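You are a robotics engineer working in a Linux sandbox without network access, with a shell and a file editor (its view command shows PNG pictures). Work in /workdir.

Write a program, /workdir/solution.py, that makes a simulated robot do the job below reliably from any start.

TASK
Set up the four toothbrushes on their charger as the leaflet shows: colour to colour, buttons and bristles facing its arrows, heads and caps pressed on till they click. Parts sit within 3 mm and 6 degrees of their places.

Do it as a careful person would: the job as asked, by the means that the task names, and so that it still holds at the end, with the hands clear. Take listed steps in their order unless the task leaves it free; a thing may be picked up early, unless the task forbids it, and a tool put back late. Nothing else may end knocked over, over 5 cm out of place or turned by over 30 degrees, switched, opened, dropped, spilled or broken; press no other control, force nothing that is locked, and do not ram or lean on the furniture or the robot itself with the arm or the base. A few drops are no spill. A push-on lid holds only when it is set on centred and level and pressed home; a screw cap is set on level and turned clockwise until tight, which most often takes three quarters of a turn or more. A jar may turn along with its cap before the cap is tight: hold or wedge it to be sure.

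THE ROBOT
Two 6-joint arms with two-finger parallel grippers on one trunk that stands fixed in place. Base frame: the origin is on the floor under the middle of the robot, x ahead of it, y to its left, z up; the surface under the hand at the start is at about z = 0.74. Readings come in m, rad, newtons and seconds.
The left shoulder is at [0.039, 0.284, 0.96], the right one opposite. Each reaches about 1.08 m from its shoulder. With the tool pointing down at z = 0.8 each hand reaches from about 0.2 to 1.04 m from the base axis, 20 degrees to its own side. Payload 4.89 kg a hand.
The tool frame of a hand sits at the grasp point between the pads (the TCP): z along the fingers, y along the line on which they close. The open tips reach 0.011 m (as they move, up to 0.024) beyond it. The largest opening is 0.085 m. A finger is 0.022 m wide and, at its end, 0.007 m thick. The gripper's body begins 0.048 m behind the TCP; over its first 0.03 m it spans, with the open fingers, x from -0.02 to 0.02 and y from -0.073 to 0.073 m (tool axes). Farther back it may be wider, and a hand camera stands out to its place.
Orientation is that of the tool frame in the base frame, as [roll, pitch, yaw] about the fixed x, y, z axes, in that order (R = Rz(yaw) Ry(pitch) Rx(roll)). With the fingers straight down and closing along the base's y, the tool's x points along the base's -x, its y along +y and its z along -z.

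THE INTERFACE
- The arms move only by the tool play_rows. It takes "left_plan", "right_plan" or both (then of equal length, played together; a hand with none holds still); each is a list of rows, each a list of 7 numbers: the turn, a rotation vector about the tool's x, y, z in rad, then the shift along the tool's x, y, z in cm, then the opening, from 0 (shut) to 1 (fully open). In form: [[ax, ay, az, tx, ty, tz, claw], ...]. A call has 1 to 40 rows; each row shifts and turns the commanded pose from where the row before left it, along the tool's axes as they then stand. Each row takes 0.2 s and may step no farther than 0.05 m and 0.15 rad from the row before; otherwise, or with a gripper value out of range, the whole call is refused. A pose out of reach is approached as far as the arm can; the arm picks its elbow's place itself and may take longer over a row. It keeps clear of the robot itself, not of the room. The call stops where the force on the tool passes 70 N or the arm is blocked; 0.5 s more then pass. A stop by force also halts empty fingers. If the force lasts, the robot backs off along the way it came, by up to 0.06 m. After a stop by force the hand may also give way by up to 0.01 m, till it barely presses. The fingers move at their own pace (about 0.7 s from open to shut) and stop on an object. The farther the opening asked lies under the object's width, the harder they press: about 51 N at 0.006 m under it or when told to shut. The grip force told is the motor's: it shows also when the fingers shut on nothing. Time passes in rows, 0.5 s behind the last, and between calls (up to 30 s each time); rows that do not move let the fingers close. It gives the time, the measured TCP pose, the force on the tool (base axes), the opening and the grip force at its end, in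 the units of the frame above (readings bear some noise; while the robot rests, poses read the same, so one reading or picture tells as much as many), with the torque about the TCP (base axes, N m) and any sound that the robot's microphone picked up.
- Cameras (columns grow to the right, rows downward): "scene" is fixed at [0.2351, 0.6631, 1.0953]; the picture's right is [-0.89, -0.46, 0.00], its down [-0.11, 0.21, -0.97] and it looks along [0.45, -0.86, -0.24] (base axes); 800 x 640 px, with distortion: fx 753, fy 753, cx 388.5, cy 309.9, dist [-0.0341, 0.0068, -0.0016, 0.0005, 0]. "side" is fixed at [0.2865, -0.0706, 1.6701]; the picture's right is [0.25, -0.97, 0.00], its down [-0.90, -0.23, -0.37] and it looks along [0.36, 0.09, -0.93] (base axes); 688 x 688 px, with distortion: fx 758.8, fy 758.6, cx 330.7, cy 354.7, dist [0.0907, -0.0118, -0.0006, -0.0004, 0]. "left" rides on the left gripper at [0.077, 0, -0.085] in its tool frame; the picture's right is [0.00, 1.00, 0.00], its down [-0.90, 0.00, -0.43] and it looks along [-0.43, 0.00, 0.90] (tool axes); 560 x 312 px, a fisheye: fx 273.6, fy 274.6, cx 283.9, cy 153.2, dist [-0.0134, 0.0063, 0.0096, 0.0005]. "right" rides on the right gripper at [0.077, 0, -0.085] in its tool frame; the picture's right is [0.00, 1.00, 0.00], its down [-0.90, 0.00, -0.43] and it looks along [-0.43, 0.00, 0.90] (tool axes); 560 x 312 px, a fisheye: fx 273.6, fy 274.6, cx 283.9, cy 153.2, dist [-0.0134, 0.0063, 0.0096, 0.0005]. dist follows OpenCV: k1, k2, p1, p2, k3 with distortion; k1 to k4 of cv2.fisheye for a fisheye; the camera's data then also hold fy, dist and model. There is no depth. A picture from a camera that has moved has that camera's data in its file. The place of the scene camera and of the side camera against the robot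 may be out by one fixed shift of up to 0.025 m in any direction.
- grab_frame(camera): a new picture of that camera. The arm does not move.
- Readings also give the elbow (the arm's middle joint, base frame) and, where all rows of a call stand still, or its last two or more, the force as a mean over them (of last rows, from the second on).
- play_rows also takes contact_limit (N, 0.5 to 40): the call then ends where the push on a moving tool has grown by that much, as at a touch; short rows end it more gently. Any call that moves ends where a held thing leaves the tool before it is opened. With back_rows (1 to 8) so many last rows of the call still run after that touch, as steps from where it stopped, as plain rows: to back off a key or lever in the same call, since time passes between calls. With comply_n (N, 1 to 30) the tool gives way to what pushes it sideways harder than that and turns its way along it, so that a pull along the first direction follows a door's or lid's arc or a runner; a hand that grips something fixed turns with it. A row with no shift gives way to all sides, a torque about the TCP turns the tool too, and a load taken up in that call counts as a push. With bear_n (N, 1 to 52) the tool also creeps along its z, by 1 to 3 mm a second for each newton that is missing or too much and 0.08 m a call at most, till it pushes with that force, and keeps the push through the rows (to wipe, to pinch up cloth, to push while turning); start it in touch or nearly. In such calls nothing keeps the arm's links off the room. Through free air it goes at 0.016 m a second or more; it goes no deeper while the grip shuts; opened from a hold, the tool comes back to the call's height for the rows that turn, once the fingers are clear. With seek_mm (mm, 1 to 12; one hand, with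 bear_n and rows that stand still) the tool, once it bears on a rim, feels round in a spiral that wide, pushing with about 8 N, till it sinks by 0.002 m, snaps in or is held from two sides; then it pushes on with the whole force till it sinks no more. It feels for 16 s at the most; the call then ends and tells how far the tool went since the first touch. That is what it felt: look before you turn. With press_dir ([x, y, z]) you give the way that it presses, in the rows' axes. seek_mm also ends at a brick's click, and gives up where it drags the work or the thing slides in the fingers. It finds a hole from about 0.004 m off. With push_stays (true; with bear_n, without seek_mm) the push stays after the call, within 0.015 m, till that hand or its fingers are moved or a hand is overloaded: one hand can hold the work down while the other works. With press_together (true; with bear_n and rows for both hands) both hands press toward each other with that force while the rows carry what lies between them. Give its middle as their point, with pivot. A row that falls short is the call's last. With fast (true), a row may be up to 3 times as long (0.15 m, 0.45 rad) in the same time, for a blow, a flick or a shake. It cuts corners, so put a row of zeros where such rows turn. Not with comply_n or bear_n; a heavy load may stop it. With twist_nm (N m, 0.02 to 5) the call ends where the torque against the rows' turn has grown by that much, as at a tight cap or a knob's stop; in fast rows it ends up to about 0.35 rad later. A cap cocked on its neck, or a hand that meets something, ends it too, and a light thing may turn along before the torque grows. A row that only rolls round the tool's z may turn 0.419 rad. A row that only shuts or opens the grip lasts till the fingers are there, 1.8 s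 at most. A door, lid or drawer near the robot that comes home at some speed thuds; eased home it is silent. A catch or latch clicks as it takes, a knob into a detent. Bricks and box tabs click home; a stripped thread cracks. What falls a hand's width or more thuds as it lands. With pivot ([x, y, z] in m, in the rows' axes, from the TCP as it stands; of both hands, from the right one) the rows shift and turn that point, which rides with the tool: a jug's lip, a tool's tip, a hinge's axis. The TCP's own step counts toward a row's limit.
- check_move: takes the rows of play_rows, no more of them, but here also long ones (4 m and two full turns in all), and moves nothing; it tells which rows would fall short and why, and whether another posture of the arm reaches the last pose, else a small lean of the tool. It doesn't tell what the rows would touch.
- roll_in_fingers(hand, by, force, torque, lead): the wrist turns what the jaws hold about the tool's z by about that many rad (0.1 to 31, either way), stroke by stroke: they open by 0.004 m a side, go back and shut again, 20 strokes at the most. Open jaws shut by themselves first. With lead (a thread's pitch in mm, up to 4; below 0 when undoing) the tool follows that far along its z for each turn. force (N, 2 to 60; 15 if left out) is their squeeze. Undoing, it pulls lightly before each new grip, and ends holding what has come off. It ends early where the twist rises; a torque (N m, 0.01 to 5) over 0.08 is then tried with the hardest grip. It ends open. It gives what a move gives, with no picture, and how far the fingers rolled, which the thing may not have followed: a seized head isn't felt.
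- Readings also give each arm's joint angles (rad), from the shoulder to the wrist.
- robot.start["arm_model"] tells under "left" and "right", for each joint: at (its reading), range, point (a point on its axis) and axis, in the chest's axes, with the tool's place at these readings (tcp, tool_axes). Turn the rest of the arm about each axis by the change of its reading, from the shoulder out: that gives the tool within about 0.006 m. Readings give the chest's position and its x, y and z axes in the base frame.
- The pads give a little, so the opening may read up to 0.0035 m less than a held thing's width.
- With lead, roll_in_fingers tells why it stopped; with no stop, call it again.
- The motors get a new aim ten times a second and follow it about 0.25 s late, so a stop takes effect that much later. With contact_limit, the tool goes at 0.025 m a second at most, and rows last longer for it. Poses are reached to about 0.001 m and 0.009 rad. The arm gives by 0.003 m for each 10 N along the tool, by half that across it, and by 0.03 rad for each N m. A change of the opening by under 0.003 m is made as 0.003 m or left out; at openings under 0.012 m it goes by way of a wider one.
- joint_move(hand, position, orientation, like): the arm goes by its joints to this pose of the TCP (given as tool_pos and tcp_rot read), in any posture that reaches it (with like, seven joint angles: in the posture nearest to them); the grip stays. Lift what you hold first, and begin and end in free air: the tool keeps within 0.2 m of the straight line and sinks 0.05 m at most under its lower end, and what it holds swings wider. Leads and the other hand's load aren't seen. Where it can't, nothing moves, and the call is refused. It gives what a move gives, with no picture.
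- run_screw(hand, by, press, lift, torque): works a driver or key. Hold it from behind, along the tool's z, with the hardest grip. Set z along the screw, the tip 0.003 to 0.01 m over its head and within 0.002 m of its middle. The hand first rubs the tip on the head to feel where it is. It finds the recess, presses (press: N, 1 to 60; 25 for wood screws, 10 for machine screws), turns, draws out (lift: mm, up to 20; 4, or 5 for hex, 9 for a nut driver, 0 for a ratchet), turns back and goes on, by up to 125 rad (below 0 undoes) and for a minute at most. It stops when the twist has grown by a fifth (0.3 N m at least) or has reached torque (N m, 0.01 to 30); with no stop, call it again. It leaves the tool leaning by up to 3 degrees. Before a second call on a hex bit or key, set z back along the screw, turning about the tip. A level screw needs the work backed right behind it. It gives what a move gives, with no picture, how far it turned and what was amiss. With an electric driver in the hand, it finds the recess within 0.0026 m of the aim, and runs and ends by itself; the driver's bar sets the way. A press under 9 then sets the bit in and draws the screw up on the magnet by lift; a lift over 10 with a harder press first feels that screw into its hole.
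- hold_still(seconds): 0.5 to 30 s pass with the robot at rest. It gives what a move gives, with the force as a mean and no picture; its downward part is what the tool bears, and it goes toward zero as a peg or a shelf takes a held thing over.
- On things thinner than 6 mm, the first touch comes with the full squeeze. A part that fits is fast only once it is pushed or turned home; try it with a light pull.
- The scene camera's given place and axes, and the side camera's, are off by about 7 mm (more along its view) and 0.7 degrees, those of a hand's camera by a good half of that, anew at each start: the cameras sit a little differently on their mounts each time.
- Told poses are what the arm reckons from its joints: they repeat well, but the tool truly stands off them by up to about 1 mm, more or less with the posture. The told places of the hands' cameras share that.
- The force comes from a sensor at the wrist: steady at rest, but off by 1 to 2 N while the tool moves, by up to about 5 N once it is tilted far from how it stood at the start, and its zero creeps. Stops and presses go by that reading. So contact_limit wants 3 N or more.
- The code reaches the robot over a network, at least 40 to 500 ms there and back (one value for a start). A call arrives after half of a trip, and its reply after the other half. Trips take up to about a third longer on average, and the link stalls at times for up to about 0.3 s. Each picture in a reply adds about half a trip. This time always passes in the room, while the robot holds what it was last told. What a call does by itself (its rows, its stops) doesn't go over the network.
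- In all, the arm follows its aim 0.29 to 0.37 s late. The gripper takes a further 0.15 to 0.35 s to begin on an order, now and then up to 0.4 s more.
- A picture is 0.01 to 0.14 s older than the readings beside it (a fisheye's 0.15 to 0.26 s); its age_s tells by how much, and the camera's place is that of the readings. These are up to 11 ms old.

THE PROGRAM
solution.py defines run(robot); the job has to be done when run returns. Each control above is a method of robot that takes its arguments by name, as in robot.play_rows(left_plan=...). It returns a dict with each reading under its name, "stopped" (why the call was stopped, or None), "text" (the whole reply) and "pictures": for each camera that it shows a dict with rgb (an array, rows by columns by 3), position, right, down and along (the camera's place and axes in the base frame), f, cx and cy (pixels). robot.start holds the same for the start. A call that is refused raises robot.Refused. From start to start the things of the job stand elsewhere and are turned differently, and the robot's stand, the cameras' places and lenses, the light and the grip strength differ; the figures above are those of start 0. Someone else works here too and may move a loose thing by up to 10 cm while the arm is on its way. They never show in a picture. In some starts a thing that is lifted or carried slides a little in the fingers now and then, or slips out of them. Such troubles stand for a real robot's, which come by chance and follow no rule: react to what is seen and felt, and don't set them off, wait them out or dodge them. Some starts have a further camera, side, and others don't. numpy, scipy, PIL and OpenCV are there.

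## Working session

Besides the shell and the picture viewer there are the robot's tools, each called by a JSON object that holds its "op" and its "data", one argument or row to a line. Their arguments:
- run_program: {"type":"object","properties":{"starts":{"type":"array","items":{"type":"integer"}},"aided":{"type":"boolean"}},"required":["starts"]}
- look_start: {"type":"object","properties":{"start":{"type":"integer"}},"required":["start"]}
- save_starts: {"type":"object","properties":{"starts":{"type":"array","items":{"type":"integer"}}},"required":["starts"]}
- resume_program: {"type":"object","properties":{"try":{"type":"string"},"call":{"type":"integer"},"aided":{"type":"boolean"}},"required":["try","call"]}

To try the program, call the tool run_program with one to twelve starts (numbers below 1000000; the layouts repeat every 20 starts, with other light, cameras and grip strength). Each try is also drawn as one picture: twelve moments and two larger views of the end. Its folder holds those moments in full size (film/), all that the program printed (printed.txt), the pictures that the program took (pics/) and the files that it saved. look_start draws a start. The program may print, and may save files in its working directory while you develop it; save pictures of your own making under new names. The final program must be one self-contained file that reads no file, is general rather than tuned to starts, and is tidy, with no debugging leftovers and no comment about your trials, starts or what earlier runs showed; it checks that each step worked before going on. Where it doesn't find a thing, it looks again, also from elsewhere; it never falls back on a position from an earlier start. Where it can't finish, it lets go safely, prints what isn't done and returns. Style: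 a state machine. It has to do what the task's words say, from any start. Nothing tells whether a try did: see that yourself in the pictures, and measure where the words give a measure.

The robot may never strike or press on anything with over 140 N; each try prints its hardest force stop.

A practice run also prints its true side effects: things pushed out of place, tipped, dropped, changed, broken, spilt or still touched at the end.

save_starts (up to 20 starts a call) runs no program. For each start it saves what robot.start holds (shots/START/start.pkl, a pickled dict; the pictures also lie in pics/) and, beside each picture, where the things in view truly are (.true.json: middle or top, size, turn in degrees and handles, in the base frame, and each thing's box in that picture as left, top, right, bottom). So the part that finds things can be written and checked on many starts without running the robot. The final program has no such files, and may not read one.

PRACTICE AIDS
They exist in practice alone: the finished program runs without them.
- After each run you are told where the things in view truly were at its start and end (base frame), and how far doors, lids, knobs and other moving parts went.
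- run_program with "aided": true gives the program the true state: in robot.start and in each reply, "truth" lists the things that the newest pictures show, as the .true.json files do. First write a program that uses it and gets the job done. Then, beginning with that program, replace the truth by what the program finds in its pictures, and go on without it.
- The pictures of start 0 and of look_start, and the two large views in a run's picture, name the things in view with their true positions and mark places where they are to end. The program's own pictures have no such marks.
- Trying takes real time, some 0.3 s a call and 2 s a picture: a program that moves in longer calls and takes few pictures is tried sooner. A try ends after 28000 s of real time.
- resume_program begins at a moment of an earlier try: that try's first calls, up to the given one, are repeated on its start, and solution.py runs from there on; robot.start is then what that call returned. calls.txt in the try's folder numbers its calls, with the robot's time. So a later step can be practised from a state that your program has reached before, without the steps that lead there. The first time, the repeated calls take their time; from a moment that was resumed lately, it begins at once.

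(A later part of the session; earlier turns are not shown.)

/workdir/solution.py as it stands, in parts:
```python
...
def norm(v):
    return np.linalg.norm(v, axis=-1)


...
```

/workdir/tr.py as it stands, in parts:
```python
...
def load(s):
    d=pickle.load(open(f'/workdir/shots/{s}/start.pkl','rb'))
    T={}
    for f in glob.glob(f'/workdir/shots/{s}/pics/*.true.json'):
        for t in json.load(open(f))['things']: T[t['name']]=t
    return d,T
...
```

{"op": "run_program", "data": {
  "starts": [200,201,202,203,204,205,206,207,208,209,210,211]
}}

```text
start 200: the program ran to its end; ended at 1616 s after 714 calls; force stops 0; side effects: none; picture: runs/018_start200/film.png
truly, at the start (base frame, m): family charger middle [0.533, 0.009, 0.769], turned -39.0 degrees; blue toothbrush handle middle [0.688, 0.166, 0.82], turned -65.0 degrees; orange toothbrush handle middle [0.588, 0.167, 0.82], turned -130.0 degrees; green toothbrush handle middle [0.738, 0.245, 0.82], turned -40.0 degrees; pink toothbrush handle middle [0.638, 0.246, 0.82], turned -105.0 degrees; blue brush head middle [0.684, -0.224, 0.785], turned -120.0 degrees; blue brush cap middle [0.771, -0.208, 0.762], turned 37.0 degrees; orange brush head middle [0.594, -0.314, 0.785], turned -55.0 degrees; orange brush cap middle [0.784, 0.145, 0.762], turned -100.0 degrees; green brush head middle [0.594, -0.224, 0.785], turned -80.0 degrees; green brush cap middle [0.734, -0.152, 0.762], turned 158.0 degrees; pink brush head middle [0.684, -0.314, 0.785], turned -140.0 degrees; pink brush cap middle [0.789, -0.017, 0.762], turned -20.0 degrees; entrance handle middle [1.037, 0.545, 1.06], turned to -0.0 degrees (shut 0.0, open 35.0); toothbrush board middle [0.686,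 -0.034, 0.751], turned -90.0 degrees
truly, at the end (base frame, m): family charger middle [0.434, -0.04, 0.759], turned -90.0 degrees; blue toothbrush handle middle [0.44, 0.05, 0.826], turned -87.0 degrees; orange toothbrush handle middle [0.439, -0.01, 0.826], turned -86.0 degrees; green toothbrush handle middle [0.44, -0.069, 0.826], turned -90.0 degrees; pink toothbrush handle middle [0.44, -0.13, 0.826], turned -89.0 degrees; blue brush head middle [0.44, 0.05, 0.913], turned -90.0 degrees; blue brush cap middle [0.44, 0.05, 0.936], turned 16.0 degrees; orange brush head middle [0.439, -0.01, 0.913], turned -89.0 degrees; orange brush cap middle [0.439, -0.01, 0.936], turned 82.0 degrees; green brush head middle [0.44, -0.069, 0.913], turned -90.0 degrees; green brush cap middle [0.44, -0.069, 0.936], turned 0.0 degrees; pink brush head middle [0.44, -0.13, 0.913], turned -89.0 degrees; pink brush cap middle [0.44, -0.13, 0.936], turned 0.0 degrees
truly, parts that move: entrance handle turns from 0 (shut) to 35 (open) degrees: -0 at the start, -0 to -0 on the way, -0 at the end
line_up: the left arm stopped on its way: stopped in row 8 (left hand): the held thing left the tool; the commanded pose is now the measured one
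line_up: the left arm stopped on its way: stopped in row 6 (left hand): the held thing left the tool; the commanded pose is now the measured one
line_up: the left arm stopped on its way: stopped in row 21 (left hand): the held thing left the tool; the commanded pose is now the measured one
pick: the left arm stopped on its way: stopped in row 8 (left hand): the held thing left the tool; the commanded pose is now the measured one
All four toothbrushes are set up.

start 201: the program ran to its end; ended at 1071 s after 493 calls; force stops 0; side effects: none; picture: runs/018_start201/film.png
truly, at the start (base frame, m): family charger middle [0.638, -0.145, 0.769], turned 56.0 degrees; blue toothbrush handle middle [0.737, 0.039, 0.82], turned -66.0 degrees; orange toothbrush handle middle [0.637, 0.041, 0.82], turned -131.0 degrees; green toothbrush handle middle [0.789, 0.118, 0.82], turned -41.0 degrees; pink toothbrush handle middle [0.689, 0.12, 0.82], turned -106.0 degrees; blue brush head middle [0.73, -0.351, 0.785], turned -121.0 degrees; blue brush cap middle [0.827, 0.025, 0.762], turned -46.0 degrees; orange brush head middle [0.638, -0.439, 0.785], turned -56.0 degrees; orange brush cap middle [0.823, -0.183, 0.762], turned 119.0 degrees; green brush head middle [0.64, -0.349, 0.785], turned -81.0 degrees; green brush cap middle [0.795, -0.369, 0.762], turned -32.0 degrees; pink brush head middle [0.728, -0.441, 0.785], turned -141.0 degrees; pink brush cap middle [0.883, -0.332, 0.762], turned -1.0 degrees; toothbrush board middle [0.733, -0.161, 0.751], turned -91.0 degrees
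truly, at the end (base frame, m): family charger middle [0.474, -0.16, 0.759], turned -90.0 degrees; blue toothbrush handle middle [0.48, -0.07, 0.826], turned -91.0 degrees; orange toothbrush handle middle [0.48, -0.13, 0.826], turned -91.0 degrees; green toothbrush handle middle [0.48, -0.19, 0.826], turned -90.0 degrees; pink toothbrush handle middle [0.48, -0.249, 0.826], turned -90.0 degrees; blue brush head middle [0.48, -0.07, 0.913], turned -90.0 degrees; blue brush cap middle [0.481, -0.07, 0.936], turned -1.0 degrees; orange brush head middle [0.48, -0.13, 0.913], turned -90.0 degrees; orange brush cap middle [0.48, -0.13, 0.936], turned 3.0 degrees; green brush head middle [0.48, -0.19, 0.913], turned -90.0 degrees; green brush cap middle [0.48, -0.19, 0.936], turned -1.0 degrees; pink brush head middle [0.48, -0.249, 0.913], turned -91.0 degrees; pink brush cap middle [0.48, -0.249, 0.936], turned 4.0 degrees
truly, parts that move: entrance handle turns from 0 (shut) to 35 (open) degrees: -0 at the start, -0 to -0 on the way, -0 at the end
All four toothbrushes are set up.

start 202: the program ran to its end; ended at 1560 s after 731 calls; force stops 0; side effects: none; picture: runs/018_start202/film.png
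truly, at the start (base frame, m): family charger middle [0.616, 0.078, 0.768], turned 54.0 degrees; blue toothbrush handle middle [0.786, 0.258, 0.82], turned -66.0 degrees; orange toothbrush handle middle [0.686, 0.26, 0.82], turned -131.0 degrees; green toothbrush handle middle [0.837, 0.338, 0.82], turned -41.0 degrees; pink toothbrush handle middle [0.737, 0.339, 0.82], turned -106.0 degrees; blue brush head middle [0.779, -0.132, 0.785], turned -121.0 degrees; blue brush cap middle [0.89, -0.031, 0.762], turned -173.0 degrees; orange brush head middle [0.687, -0.22, 0.785], turned -56.0 degrees; orange brush cap middle [0.879, 0.267, 0.762], turned -20.0 degrees; green brush head middle [0.689, -0.13, 0.785], turned -81.0 degrees; green brush cap middle [0.812, 0.028, 0.762], turned 22.0 degrees; pink brush head middle [0.777, -0.222, 0.785], turned -141.0 degrees; pink brush cap middle [0.803, -0.056, 0.762], turned 150.0 degrees
truly, at the end (base frame, m): family charger middle [0.514, 0.0, 0.759], turned -90.0 degrees; blue toothbrush handle middle [0.521, 0.09, 0.826], turned -90.0 degrees; orange toothbrush handle middle [0.52, 0.029, 0.826], turned -90.0 degrees; green toothbrush handle middle [0.521, -0.031, 0.826], turned -90.0 degrees; pink toothbrush handle middle [0.52, -0.09, 0.826], turned -89.0 degrees; blue brush head middle [0.521, 0.09, 0.913], turned -90.0 degrees; blue brush cap middle [0.52, 0.09, 0.936], turned 123.0 degrees; orange brush head middle [0.52, 0.029, 0.913], turned -90.0 degrees; orange brush cap middle [0.52, 0.029, 0.936], turned 0.0 degrees; green brush head middle [0.521, -0.031, 0.913], turned -90.0 degrees; green brush cap middle [0.521, -0.031, 0.936], turned 16.0 degrees; pink brush head middle [0.52, -0.09, 0.913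], turned -90.0 degrees; pink brush cap middle [0.52, -0.09, 0.936], turned -30.0 degrees
line_up: the left arm stopped on its way: stopped in row 8 (left hand): the held thing left the tool; the commanded pose is now the measured one
pick: the blue handle does not show where it was
pick: the right arm stopped on its way: stopped in row 8 (right hand): the held thing left the tool; the commanded pose is now the measured one
line_up: the left arm stopped on its way: stopped in row 6 (left hand): the held thing left the tool; the commanded pose is now the measured one
line_up: the left arm stopped on its way: stopped in row 7 (left hand): the held thing left the tool; the commanded pose is now the measured one
All four toothbrushes are set up.

start 203: the program ran to its end; ended at 1119 s after 492 calls; force stops 0; side effects: none; picture: runs/018_start203/film.png
truly, at the start (base frame, m): family charger middle [0.548, -0.095, 0.769], turned 174.0 degrees; blue toothbrush handle middle [0.638, 0.153, 0.82], turned -66.0 degrees; orange toothbrush handle middle [0.538, 0.155, 0.82], turned -131.0 degrees; green toothbrush handle middle [0.689, 0.232, 0.82], turned -41.0 degrees; pink toothbrush handle middle [0.589, 0.234, 0.82], turned -106.0 degrees; blue brush head middle [0.631, -0.237, 0.785], turned -121.0 degrees; blue brush cap middle [0.759, -0.003, 0.762], turned -37.0 degrees; orange brush head middle [0.539, -0.325, 0.785], turned -56.0 degrees; orange brush cap middle [0.773, -0.084, 0.762], turned 115.0 degrees; green brush head middle [0.541, -0.235, 0.785], turned -81.0 degrees; green brush cap middle [0.651, -0.016, 0.762], turned -108.0 degrees; pink brush head middle [0.629, -0.327, 0.785], turned -141.0 degrees; pink brush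 cap middle [0.675, -0.276, 0.762], turned 154.0 degrees; entrance handle middle [0.987, 0.495, 1.06], turned to -0.0 degrees (shut 0.0, open 35.0); toothbrush board middle [0.634, -0.047, 0.751], turned -91.0 degrees; toothbrush leaflet middle [0.93, -0.036, 0.873], turned -92.0 degrees
truly, at the end (base frame, m): family charger middle [0.375, -0.041, 0.759], turned -90.0 degrees; blue toothbrush handle middle [0.381, 0.049, 0.826], turned -91.0 degrees; orange toothbrush handle middle [0.38, -0.011, 0.826], turned -89.0 degrees; green toothbrush handle middle [0.38, -0.071, 0.826], turned -90.0 degrees; pink toothbrush handle middle [0.381, -0.131, 0.826], turned -90.0 degrees; blue brush head middle [0.381, 0.049, 0.913], turned -90.0 degrees; blue brush cap middle [0.381, 0.049, 0.936], turned 0.0 degrees; orange brush head middle [0.381, -0.011, 0.913], turned -90.0 degrees; orange brush cap middle [0.381, -0.011, 0.936], turned 0.0 degrees; green brush head middle [0.38, -0.071, 0.913], turned -90.0 degrees; green brush cap middle [0.38, -0.071, 0.936], turned 0.0 degrees; pink brush head middle [0.381, -0.131, 0.913], turned -90.0 degrees; pink brush cap middle [0.381, -0.131, 0.936], turned -60.0 degrees
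truly, parts that move: entrance handle turns from 0 (shut) to 35 (open) degrees: -0 at the start, -0 to -0 on the way, -0 at the end
All four toothbrushes are set up.

start 204: the program ran to its end; ended at 1209 s after 519 calls; force stops 0; side effects: none; picture: runs/018_start204/film.png
truly, at the start (base frame, m): family charger middle [0.557, -0.077, 0.769], turned 116.0 degrees; blue toothbrush handle middle [0.689, 0.079, 0.82], turned -70.0 degrees; orange toothbrush handle middle [0.589, 0.087, 0.82], turned -135.0 degrees; green toothbrush handle middle [0.745, 0.155, 0.82], turned -45.0 degrees; pink toothbrush handle middle [0.645, 0.163, 0.82], turned -110.0 degrees; blue brush head middle [0.657, -0.31, 0.785], turned -125.0 degrees; blue brush cap middle [0.784, -0.001, 0.762], turned -76.0 degrees; orange brush head middle [0.56, -0.392, 0.785], turned -60.0 degrees; orange brush cap middle [0.733, -0.277, 0.762], turned 14.0 degrees; green brush head middle [0.568, -0.303, 0.785], turned -85.0 degrees; green brush cap middle [0.873, -0.254, 0.752], turned -178.0 degrees; pink brush head middle [0.65, -0.4, 0.785], turned -145.0 degrees; pink brush cap middle [0.824, -0.126, 0.762], turned -169.0 degrees; toothbrush board middle [0.673, -0.121, 0.751], turned -95.0 degrees; entrance handle middle [1.037, 0.445, 1.06], turned to -0.0 degrees (shut 0.0, open 35.0); toothbrush leaflet middle [0.976, -0.042, 0.873], turned -89.0 degrees
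truly, at the end (base frame, m): family charger middle [0.395, -0.019, 0.759], turned -90.0 degrees; blue toothbrush handle middle [0.401, 0.071, 0.826], turned -91.0 degrees; orange toothbrush handle middle [0.401, 0.012, 0.826], turned -91.0 degrees; green toothbrush handle middle [0.401, -0.049, 0.826], turned -90.0 degrees; pink toothbrush handle middle [0.401, -0.108, 0.826], turned -89.0 degrees; blue brush head middle [0.401, 0.071, 0.913], turned -90.0 degrees; blue brush cap middle [0.401, 0.071, 0.936], turned 0.0 degrees; orange brush head middle [0.401, 0.012, 0.913], turned -90.0 degrees; orange brush cap middle [0.401, 0.012, 0.936], turned 0.0 degrees; green brush head middle [0.401, -0.049, 0.913], turned -90.0 degrees; green brush cap middle [0.401, -0.049, 0.936], turned 53.0 degrees; pink brush head middle [0.401, -0.109, 0.913], turned -90.0 degrees; pink brush cap middle [0.401, -0.109, 0.936], turned -63.0 degrees
truly, parts that move: entrance handle turns from 0 (shut) to 35 (open) degrees: -0 at the start, -0 to -0 on the way, -0 at the end
All four toothbrushes are set up.

start 205: the program ran to its end; ended at 1126 s after 524 calls; force stops 0; side effects: none; picture: runs/018_start205/film.png
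truly, at the start (base frame, m): family charger middle [0.444, -0.062, 0.767], turned 17.0 degrees; blue toothbrush handle middle [0.636, 0.073, 0.82], turned -67.0 degrees; orange toothbrush handle middle [0.536, 0.077, 0.82], turned -132.0 degrees; green toothbrush handle middle [0.689, 0.151, 0.82], turned -42.0 degrees; pink toothbrush handle middle [0.589, 0.155, 0.82], turned -107.0 degrees; blue brush head middle [0.621, -0.317, 0.785], turned -122.0 degrees; blue brush cap middle [0.663, -0.069, 0.762], turned -16.0 degrees; orange brush head middle [0.528, -0.403, 0.785], turned -57.0 degrees; orange brush cap middle [0.673, -0.326, 0.762], turned 57.0 degrees; green brush head middle [0.531, -0.313, 0.785], turned -82.0 degrees; green brush cap middle [0.775, 0.049, 0.762], turned 159.0 degrees; pink brush head middle [0.618, -0.406, 0.785], turned -142.0 degrees; pink brush cap middle [0.639, -0.174, 0.762], turned 159.0 degrees; toothbrush board middle [0.628, -0.127, 0.751], turned -92.0 degrees
truly, at the end (base frame, m): family charger middle [0.375, -0.12, 0.759], turned -90.0 degrees; blue toothbrush handle middle [0.381, -0.03, 0.826], turned -91.0 degrees; orange toothbrush handle middle [0.38, -0.09, 0.826], turned -90.0 degrees; green toothbrush handle middle [0.38, -0.15, 0.826], turned -91.0 degrees; pink toothbrush handle middle [0.381, -0.21, 0.826], turned -90.0 degrees; blue brush head middle [0.381, -0.03, 0.913], turned -90.0 degrees; blue brush cap middle [0.381, -0.03, 0.936], turned 0.0 degrees; orange brush head middle [0.38, -0.09, 0.913], turned -90.0 degrees; orange brush cap middle [0.38, -0.09, 0.936], turned 0.0 degrees; green brush head middle [0.38, -0.15, 0.913], turned -90.0 degrees; green brush cap middle [0.381, -0.15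, 0.936], turned 0.0 degrees; pink brush head middle [0.381, -0.21, 0.913], turned -90.0 degrees; pink brush cap middle [0.381, -0.21, 0.936], turned -91.0 degrees
truly, parts that move: entrance handle turns from 0 (shut) to 35 (open) degrees: -0 at the start, -0 to -0 on the way, -0 at the end
pick: the pink handle does not show where it was
All four toothbrushes are set up.

start 206: the program ran to its end; ended at 1114 s after 525 calls; force stops 0; side effects: none; picture: runs/018_start206/film.png
truly, at the start (base frame, m): family charger middle [0.478, 0.033, 0.769], turned 136.0 degrees; blue toothbrush handle middle [0.64, 0.25, 0.82], turned -65.0 degrees; orange toothbrush handle middle [0.54, 0.25, 0.82], turned -130.0 degrees; green toothbrush handle middle [0.69, 0.33, 0.82], turned -40.0 degrees; pink toothbrush handle middle [0.59, 0.33, 0.82], turned -105.0 degrees; blue brush head middle [0.64, -0.14, 0.785], turned -120.0 degrees; blue brush cap middle [0.723, -0.079, 0.762], turned -46.0 degrees; orange brush head middle [0.55, -0.23, 0.785], turned -55.0 degrees; orange brush cap middle [0.649, -0.068, 0.762], turned -76.0 degrees; green brush head middle [0.55, -0.14, 0.785], turned -80.0 degrees; green brush cap middle [0.82, -0.025, 0.752], turned -4.0 degrees; pink brush head middle [0.64, -0.23, 0.785], turned -140.0 degrees; pink brush cap middle [0.782, 0.212, 0.762], turned 0.0 degrees; toothbrush board middle [0.64, 0.05, 0.751], turned -90.0 degrees; toothbrush leaflet middle [0.927, 0.014, 0.873], turned -90.0 degrees
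truly, at the end (base frame, m): family charger middle [0.374, -0.001, 0.759], turned -90.0 degrees; blue toothbrush handle middle [0.38, 0.09, 0.826], turned -90.0 degrees; orange toothbrush handle middle [0.381, 0.03, 0.826], turned -90.0 degrees; green toothbrush handle middle [0.381, -0.03, 0.826], turned -93.0 degrees; pink toothbrush handle middle [0.381, -0.091, 0.826], turned -90.0 degrees; blue brush head middle [0.38, 0.09, 0.913], turned -90.0 degrees; blue brush cap middle [0.38, 0.09, 0.936], turned 45.0 degrees; orange brush head middle [0.381, 0.03, 0.913], turned -90.0 degrees; orange brush cap middle [0.381, 0.03, 0.936], turned 0.0 degrees; green brush head middle [0.381, -0.03, 0.913], turned -90.0 degrees; green brush cap middle [0.381, -0.03, 0.936], turned -87.0 degrees; pink brush head middle [0.381, -0.091, 0.913], turned -90.0 degrees; pink brush cap middle [0.381, -0.091, 0.936], turned -30.0 degrees
truly, parts that move: entrance handle turns from 0 (shut) to 35 (open) degrees: -0 at the start, -0 to -0 on the way, -0 at the end
All four toothbrushes are set up.

start 207: the program ran to its end; ended at 1201 s after 499 calls; force stops 0; side effects: none; picture: runs/018_start207/film.png
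truly, at the start (base frame, m): family charger middle [0.549, -0.044, 0.767], turned 29.0 degrees; blue toothbrush handle middle [0.735, 0.099, 0.82], turned -66.0 degrees; orange toothbrush handle middle [0.636, 0.101, 0.82], turned -131.0 degrees; green toothbrush handle middle [0.786, 0.179, 0.82], turned -41.0 degrees; pink toothbrush handle middle [0.686, 0.18, 0.82], turned -106.0 degrees; blue brush head middle [0.731, -0.291, 0.785], turned -121.0 degrees; blue brush cap middle [0.848, -0.146, 0.762], turned 94.0 degrees; orange brush head middle [0.64, -0.38, 0.785], turned -56.0 degrees; orange brush cap middle [0.751, -0.107, 0.762], turned 8.0 degrees; green brush head middle [0.641, -0.29, 0.785], turned -81.0 degrees; green brush cap middle [0.856, -0.013, 0.762], turned 95.0 degrees; pink brush head middle [0.73, -0.381, 0.785], turned -141.0 degrees; pink brush cap middle [0.808, -0.277, 0.762], turned -27.0 degrees; toothbrush board middle [0.733, -0.101, 0.751], turned -91.0 degrees
truly, at the end (base frame, m): family charger middle [0.475, -0.1, 0.759], turned -90.0 degrees; blue toothbrush handle middle [0.48, -0.01, 0.826], turned -90.0 degrees; orange toothbrush handle middle [0.481, -0.07, 0.826], turned -90.0 degrees; green toothbrush handle middle [0.481, -0.13, 0.826], turned -90.0 degrees; pink toothbrush handle middle [0.482, -0.191, 0.826], turned -88.0 degrees; blue brush head middle [0.48, -0.01, 0.913], turned -90.0 degrees; blue brush cap middle [0.48, -0.01, 0.936], turned 59.0 degrees; orange brush head middle [0.481, -0.07, 0.913], turned -90.0 degrees; orange brush cap middle [0.481, -0.07, 0.936], turned -17.0 degrees; green brush head middle [0.482, -0.13, 0.913], turned -90.0 degrees; green brush cap middle [0.482, -0.13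, 0.936], turned -1.0 degrees; pink brush head middle [0.482, -0.191, 0.913], turned -90.0 degrees; pink brush cap middle [0.482, -0.191, 0.936], turned 0.0 degrees
truly, parts that move: entrance handle turns from 0 (shut) to 35 (open) degrees: -0 at the start, -0 to -0 on the way, -0 at the end
All four toothbrushes are set up.

start 208: the program ran to its end; ended at 995 s after 482 calls; force stops 0; side effects: none; picture: runs/018_start208/film.png
truly, at the start (base frame, m): family charger middle [0.505, 0.027, 0.768], turned 20.0 degrees; blue toothbrush handle middle [0.683, 0.152, 0.82], turned -66.0 degrees; orange toothbrush handle middle [0.583, 0.153, 0.82], turned -131.0 degrees; green toothbrush handle middle [0.735, 0.231, 0.82], turned -41.0 degrees; pink toothbrush handle middle [0.635, 0.233, 0.82], turned -106.0 degrees; blue brush head middle [0.676, -0.238, 0.785], turned -121.0 degrees; blue brush cap middle [0.793, -0.076, 0.762], turned -89.0 degrees; orange brush head middle [0.585, -0.327, 0.785], turned -56.0 degrees; orange brush cap middle [0.709, -0.084, 0.762], turned -171.0 degrees; green brush head middle [0.586, -0.237, 0.785], turned -81.0 degrees; green brush cap middle [0.78, 0.071, 0.762], turned -53.0 degrees; pink brush head middle [0.675, -0.328, 0.785], turned -141.0 degrees; pink brush cap middle [0.746, -0.155, 0.762], turned 11.0 degrees; toothbrush board middle [0.68, -0.048, 0.751], turned -91.0 degrees
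truly, at the end (base frame, m): family charger middle [0.414, -0.04, 0.759], turned -90.0 degrees; blue toothbrush handle middle [0.42, 0.051, 0.826], turned -91.0 degrees; orange toothbrush handle middle [0.42, -0.009, 0.826], turned -90.0 degrees; green toothbrush handle middle [0.42, -0.069, 0.826], turned -90.0 degrees; pink toothbrush handle middle [0.42, -0.13, 0.826], turned -90.0 degrees; blue brush head middle [0.42, 0.05, 0.913], turned -90.0 degrees; blue brush cap middle [0.42, 0.05, 0.936], turned -1.0 degrees; orange brush head middle [0.42, -0.009, 0.913], turned -90.0 degrees; orange brush cap middle [0.42, -0.009, 0.936], turned -15.0 degrees; green brush head middle [0.42, -0.069, 0.913], turned -90.0 degrees; green brush cap middle [0.42, -0.069, 0.936], turned 2.0 degrees; pink brush head middle [0.42, -0.13, 0.913], turned -90.0 degrees; pink brush cap middle [0.42, -0.13, 0.936], turned 0.0 degrees
truly, parts that move: entrance handle turns from 0 (shut) to 35 (open) degrees: -0 at the start, -0 to -0 on the way, -0 at the end
All four toothbrushes are set up.

start 209: the program ran to its end; ended at 1137 s after 482 calls; force stops 0; side effects: none; picture: runs/018_start209/film.png
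truly, at the start (base frame, m): family charger middle [0.447, 0.029, 0.768], turned 29.0 degrees; blue toothbrush handle middle [0.632, 0.231, 0.82], turned -67.0 degrees; orange toothbrush handle middle [0.532, 0.234, 0.82], turned -132.0 degrees; green toothbrush handle middle [0.685, 0.309, 0.82], turned -42.0 degrees; pink toothbrush handle middle [0.585, 0.312, 0.82], turned -107.0 degrees; blue brush head middle [0.618, -0.159, 0.785], turned -122.0 degrees; blue brush cap middle [0.733, -0.039, 0.762], turned 31.0 degrees; orange brush head middle [0.524, -0.246, 0.785], turned -57.0 degrees; orange brush cap middle [0.759, 0.169, 0.762], turned -146.0 degrees; green brush head middle [0.528, -0.156, 0.785], turned -82.0 degrees; green brush cap middle [0.709, -0.159, 0.762], turned -77.0 degrees; pink brush head middle [0.614, -0.249, 0.785], turned -142.0 degrees; pink brush cap middle [0.681, 0.152, 0.762], turned 149.0 degrees; toothbrush board middle [0.625, 0.031, 0.751], turned -92.0 degrees
truly, at the end (base frame, m): family charger middle [0.354, 0.0, 0.759], turned -90.0 degrees; blue toothbrush handle middle [0.361, 0.09, 0.826], turned -90.0 degrees; orange toothbrush handle middle [0.36, 0.03, 0.826], turned -90.0 degrees; green toothbrush handle middle [0.36, -0.03, 0.826], turned -90.0 degrees; pink toothbrush handle middle [0.361, -0.091, 0.826], turned -90.0 degrees; blue brush head middle [0.361, 0.09, 0.913], turned -90.0 degrees; blue brush cap middle [0.36, 0.09, 0.936], turned 45.0 degrees; orange brush head middle [0.36, 0.03, 0.913], turned -90.0 degrees; orange brush cap middle [0.36, 0.03, 0.936], turned 1.0 degrees; green brush head middle [0.36, -0.03, 0.913], turned -90.0 degrees; green brush cap middle [0.36, -0.03, 0.936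], turned 0.0 degrees; pink brush head middle [0.361, -0.091, 0.913], turned -90.0 degrees; pink brush cap middle [0.361, -0.091, 0.936], turned 16.0 degrees
truly, parts that move: entrance handle turns from 0 (shut) to 35 (open) degrees: -0 at the start, -0 to -0 on the way, -0 at the end
All four toothbrushes are set up.

start 210: the program ran to its end; ended at 1026 s after 490 calls; force stops 0; side effects: none; picture: runs/018_start210/film.png
truly, at the start (base frame, m): family charger middle [0.474, -0.005, 0.769], turned -33.0 degrees; blue toothbrush handle middle [0.638, 0.214, 0.82], turned -67.0 degrees; orange toothbrush handle middle [0.538, 0.218, 0.82], turned -132.0 degrees; green toothbrush handle middle [0.69, 0.292, 0.82], turned -42.0 degrees; pink toothbrush handle middle [0.591, 0.296, 0.82], turned -107.0 degrees; blue brush head middle [0.623, -0.175, 0.785], turned -122.0 degrees; blue brush cap middle [0.791, 0.229, 0.762], turned -2.0 degrees; orange brush head middle [0.53, -0.262, 0.785], turned -57.0 degrees; orange brush cap middle [0.686, 0.183, 0.762], turned -128.0 degrees; green brush head middle [0.533, -0.172, 0.785], turned -82.0 degrees; green brush cap middle [0.722, -0.001, 0.762], turned -134.0 degrees; pink brush head middle [0.62, -0.265, 0.785], turned -142.0 degrees; pink brush cap middle [0.677, -0.195, 0.762], turned -37.0 degrees; entrance handle middle [0.987, 0.545, 1.06], turned to -0.0 degrees (shut 0.0, open 35.0); toothbrush board middle [0.63, 0.015, 0.751], turned -92.0 degrees
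truly, at the end (base frame, m): family charger middle [0.374, 0.02, 0.759], turned -90.0 degrees; blue toothbrush handle middle [0.381, 0.111, 0.826], turned -90.0 degrees; orange toothbrush handle middle [0.38, 0.05, 0.826], turned -91.0 degrees; green toothbrush handle middle [0.381, -0.009, 0.826], turned -91.0 degrees; pink toothbrush handle middle [0.38, -0.069, 0.826], turned -89.0 degrees; blue brush head middle [0.381, 0.111, 0.913], turned -90.0 degrees; blue brush cap middle [0.381, 0.111, 0.936], turned -5.0 degrees; orange brush head middle [0.38, 0.05, 0.913], turned -90.0 degrees; orange brush cap middle [0.38, 0.05, 0.936], turned -3.0 degrees; green brush head middle [0.381, -0.009, 0.913], turned -90.0 degrees; green brush cap middle [0.381, -0.009, 0.936], turned -1.0 degrees; pink brush head middle [0.38, -0.069, 0.913], turned -90.0 degrees; pink brush cap middle [0.38, -0.069, 0.936], turned 0.0 degrees
truly, parts that move: entrance handle turns from 0 (shut) to 35 (open) degrees: -0 at the start, -0 to -0 on the way, -0 at the end
All four toothbrushes are set up.

start 211: the program ran to its end; ended at 1403 s after 649 calls; force stops 0; side effects: none; picture: runs/018_start211/film.png
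truly, at the start (base frame, m): family charger middle [0.655, -0.03, 0.769], turned -173.0 degrees; blue toothbrush handle middle [0.781, 0.084, 0.82], turned -65.0 degrees; orange toothbrush handle middle [0.681, 0.085, 0.82], turned -130.0 degrees; green toothbrush handle middle [0.832, 0.164, 0.82], turned -40.0 degrees; pink toothbrush handle middle [0.732, 0.164, 0.82], turned -105.0 degrees; blue brush head middle [0.779, -0.306, 0.785], turned -120.0 degrees; blue brush cap middle [0.919, 0.0, 0.762], turned 65.0 degrees; orange brush head middle [0.688, -0.395, 0.785], turned -55.0 degrees; orange brush cap middle [0.891, -0.198, 0.762], turned -144.0 degrees; green brush head middle [0.689, -0.305, 0.785], turned -80.0 degrees; green brush cap middle [0.863, -0.299, 0.762], turned 128.0 degrees; pink brush head middle [0.778, -0.396, 0.785], turned -140.0 degrees; pink brush cap middle [0.824, -0.128, 0.762], turned -80.0 degrees; toothbrush board middle [0.78, -0.116, 0.751], turned -90.0 degrees
truly, at the end (base frame, m): family charger middle [0.515, -0.12, 0.759], turned -90.0 degrees; blue toothbrush handle middle [0.521, -0.03, 0.826], turned -91.0 degrees; orange toothbrush handle middle [0.521, -0.09, 0.826], turned -90.0 degrees; green toothbrush handle middle [0.521, -0.15, 0.826], turned -90.0 degrees; pink toothbrush handle middle [0.521, -0.21, 0.826], turned -90.0 degrees; blue brush head middle [0.521, -0.03, 0.913], turned -90.0 degrees; blue brush cap middle [0.521, -0.03, 0.936], turned 117.0 degrees; orange brush head middle [0.521, -0.09, 0.913], turned -90.0 degrees; orange brush cap middle [0.521, -0.09, 0.936], turned 1.0 degrees; green brush head middle [0.521, -0.15, 0.913], turned -90.0 degrees; green brush cap middle [0.521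, -0.15, 0.936], turned 0.0 degrees; pink brush head middle [0.521, -0.21, 0.913], turned -90.0 degrees; pink brush cap middle [0.521, -0.21, 0.936], turned -2.0 degrees
truly, parts that move: entrance handle turns from 0 (shut) to 35 (open) degrees: -0 at the start, -0 to -0 on the way, -0 at the end
line_up: the right arm stopped on its way: stopped in row 7 (right hand): the held thing left the tool; the commanded pose is now the measured one
line_up: the right arm stopped on its way: stopped in row 7 (right hand): the held thing left the tool; the commanded pose is now the measured one
All four toothbrushes are set up.
```

```bash
cd /workdir && md5sum solution.py && cp solution.py good_018.py && grep -c "development hook" solution.py; ls runs/018_start200 runs/018_start200/film; cat sheet.py; cat runs/018_start*/printed.txt | cut -c1-110 | sort | uniq -c | sort -rn
```

```text
9369764af82740dca81e143d1502e7e8  solution.py
0
runs/018_start200:
calls.txt
film
film.png
pics
printed.txt
solution.py

runs/018_start200/film:
00_0s.png
01_49s.png
02_92s.png
03_173s.png
04_251s.png
05_398s.png
06_550s.png
07_801s.png
08_942s.png
09_1169s.png
10_1371s.png
11_1616s.png
import sys,pickle,cv2,numpy as np
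def sheet(ims,cols,fn='/workdir/pics/a.png'):
    h=max(i.shape[0] for i in ims);w=max(i.shape[1] for i in ims)
    rows=(len(ims)+cols-1)//cols
    S=np.zeros((rows*h,cols*w,3),np.uint8)
    for k,i in enumerate(ims): S[k//cols*h:k//cols*h+i.shape[0],k%cols*w:k%cols*w+i.shape[1]]=i
    cv2.imwrite(fn,S[...,::-1])
def up(i,f): return cv2.resize(i,None,fx=f,fy=f,interpolation=cv2.INTER_CUBIC)
     12 All four toothbrushes are set up.
      2 line_up: the right arm stopped on its way: stopped in row 7 (right hand): the held thing left the tool; the co
      2 line_up: the left arm stopped on its way: stopped in row 8 (left hand): the held thing left the tool; the comm
      2 line_up: the left arm stopped on its way: stopped in row 6 (left hand): the held thing left the tool; the comm
      1 pick: the right arm stopped on its way: stopped in row 8 (right hand): the held thing left the tool; the comma
      1 pick: the pink handle does not show where it was
      1 pick: the left arm stopped on its way: stopped in row 8 (left hand): the held thing left the tool; the command
      1 pick: the blue handle does not show where it was
      1 line_up: the left arm stopped on its way: stopped in row 7 (left hand): the held thing left the tool; the comm
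      1 line_up: the left arm stopped on its way: stopped in row 21 (left hand): the held thing left the tool; the com
```

View /workdir/runs/018_start200/film.png

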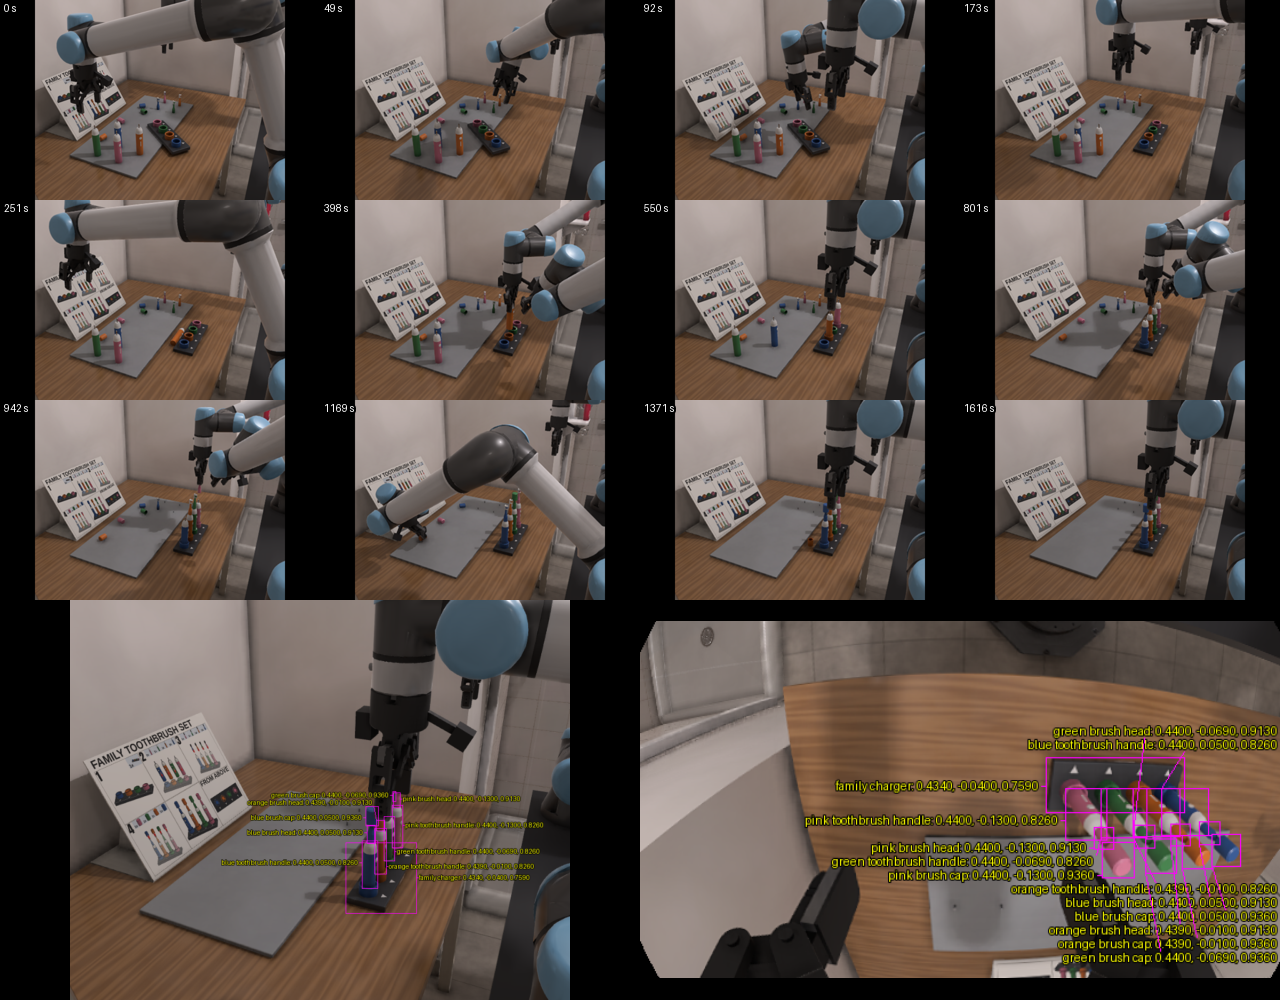

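View /workdir/runs/018_start200/film/11_1616s.png

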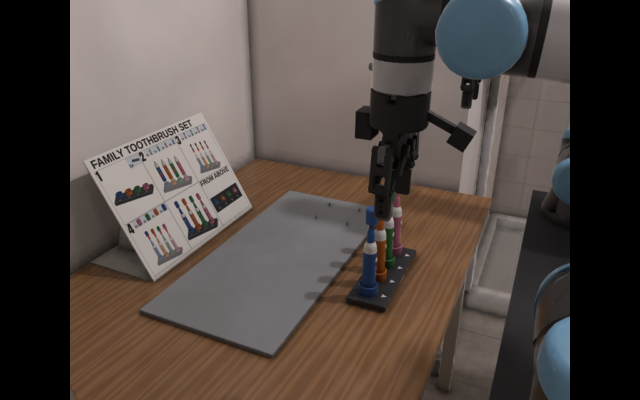

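```bash
cd /workdir && grep -n "\.rest\b" solution.py | head -20; tail -12 runs/018_start200/calls.txt | cut -c1-220; ls runs/018_start200/pics | tail -5; md5sum runs/018_start200/film/1*.png; md5sum runs/018_start200/solution.py solution.py
```

```text
352:        self.rest = downward([0.33, 0.3 * self.side, 1.1])
619:        if legs is None and goal is not arm.rest and not self.other(arm).held:
627:        self.travel(self.other(arm), self.other(arm).rest)
1267:    world.travel(arm, arm.rest)
1656:            world.travel(arm, arm.rest)
1975:            self.world.travel(arm, arm.rest)
703 1595.5 s grab_frame
704 1598.3 s play_rows
705 1601.5 s play_rows
706 1601.7 s grab_frame
707 1603.8 s play_rows
708 1604.0 s grab_frame
709 1606.1 s play_rows
710 1606.3 s grab_frame
711 1609.0 s play_rows
712 1609.2 s grab_frame
713 1613.8 s play_rows
714 1615.8 s play_rows
769_left.png
772_left.json
772_left.png
774_left.json
774_left.png
4669be7475fa46279bbc1af82b839f0e  runs/018_start200/film/10_1371s.png
5381c61ad594e5421ef0d9f9088791e2  runs/018_start200/film/11_1616s.png
9369764af82740dca81e143d1502e7e8  runs/018_start200/solution.py
9369764af82740dca81e143d1502e7e8  solution.py
```

```bash
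cd /workdir && ls runs/018_start200/pics | grep -i "scene" | head; python - <<'E'
import json,glob,numpy as np
f=sorted(glob.glob('/workdir/runs/018_start200/pics/*scene.json'))
print(f[:1])
if f:
    c=json.load(open(f[0])); print(c)
E
```

```text
000_scene.json
000_scene.png
['/workdir/runs/018_start200/pics/000_scene.json']
{'position': [0.1474, 0.9342, 1.3837], 'right': [-0.9071, -0.4208, 0.0], 'down': [-0.1725, 0.3719, -0.9121], 'along': [0.3838, -0.8274, -0.41], 'f': 849.0, 'cx': 388.5, 'cy': 309.9, 'fy': 849.0, 'dist': [-0.0341, 0.0068, -0.0016, 0.0005, 0], 'model': 'radial', 'age_s': 0.03}
```

{"op": "save_starts", "data": {
  "starts": [200]
}}

```text
shots/200: start.pkl, pics/000_scene.true.json, pics/000_right.true.json, pics/000_left.true.json, pics/000_side.true.json
```

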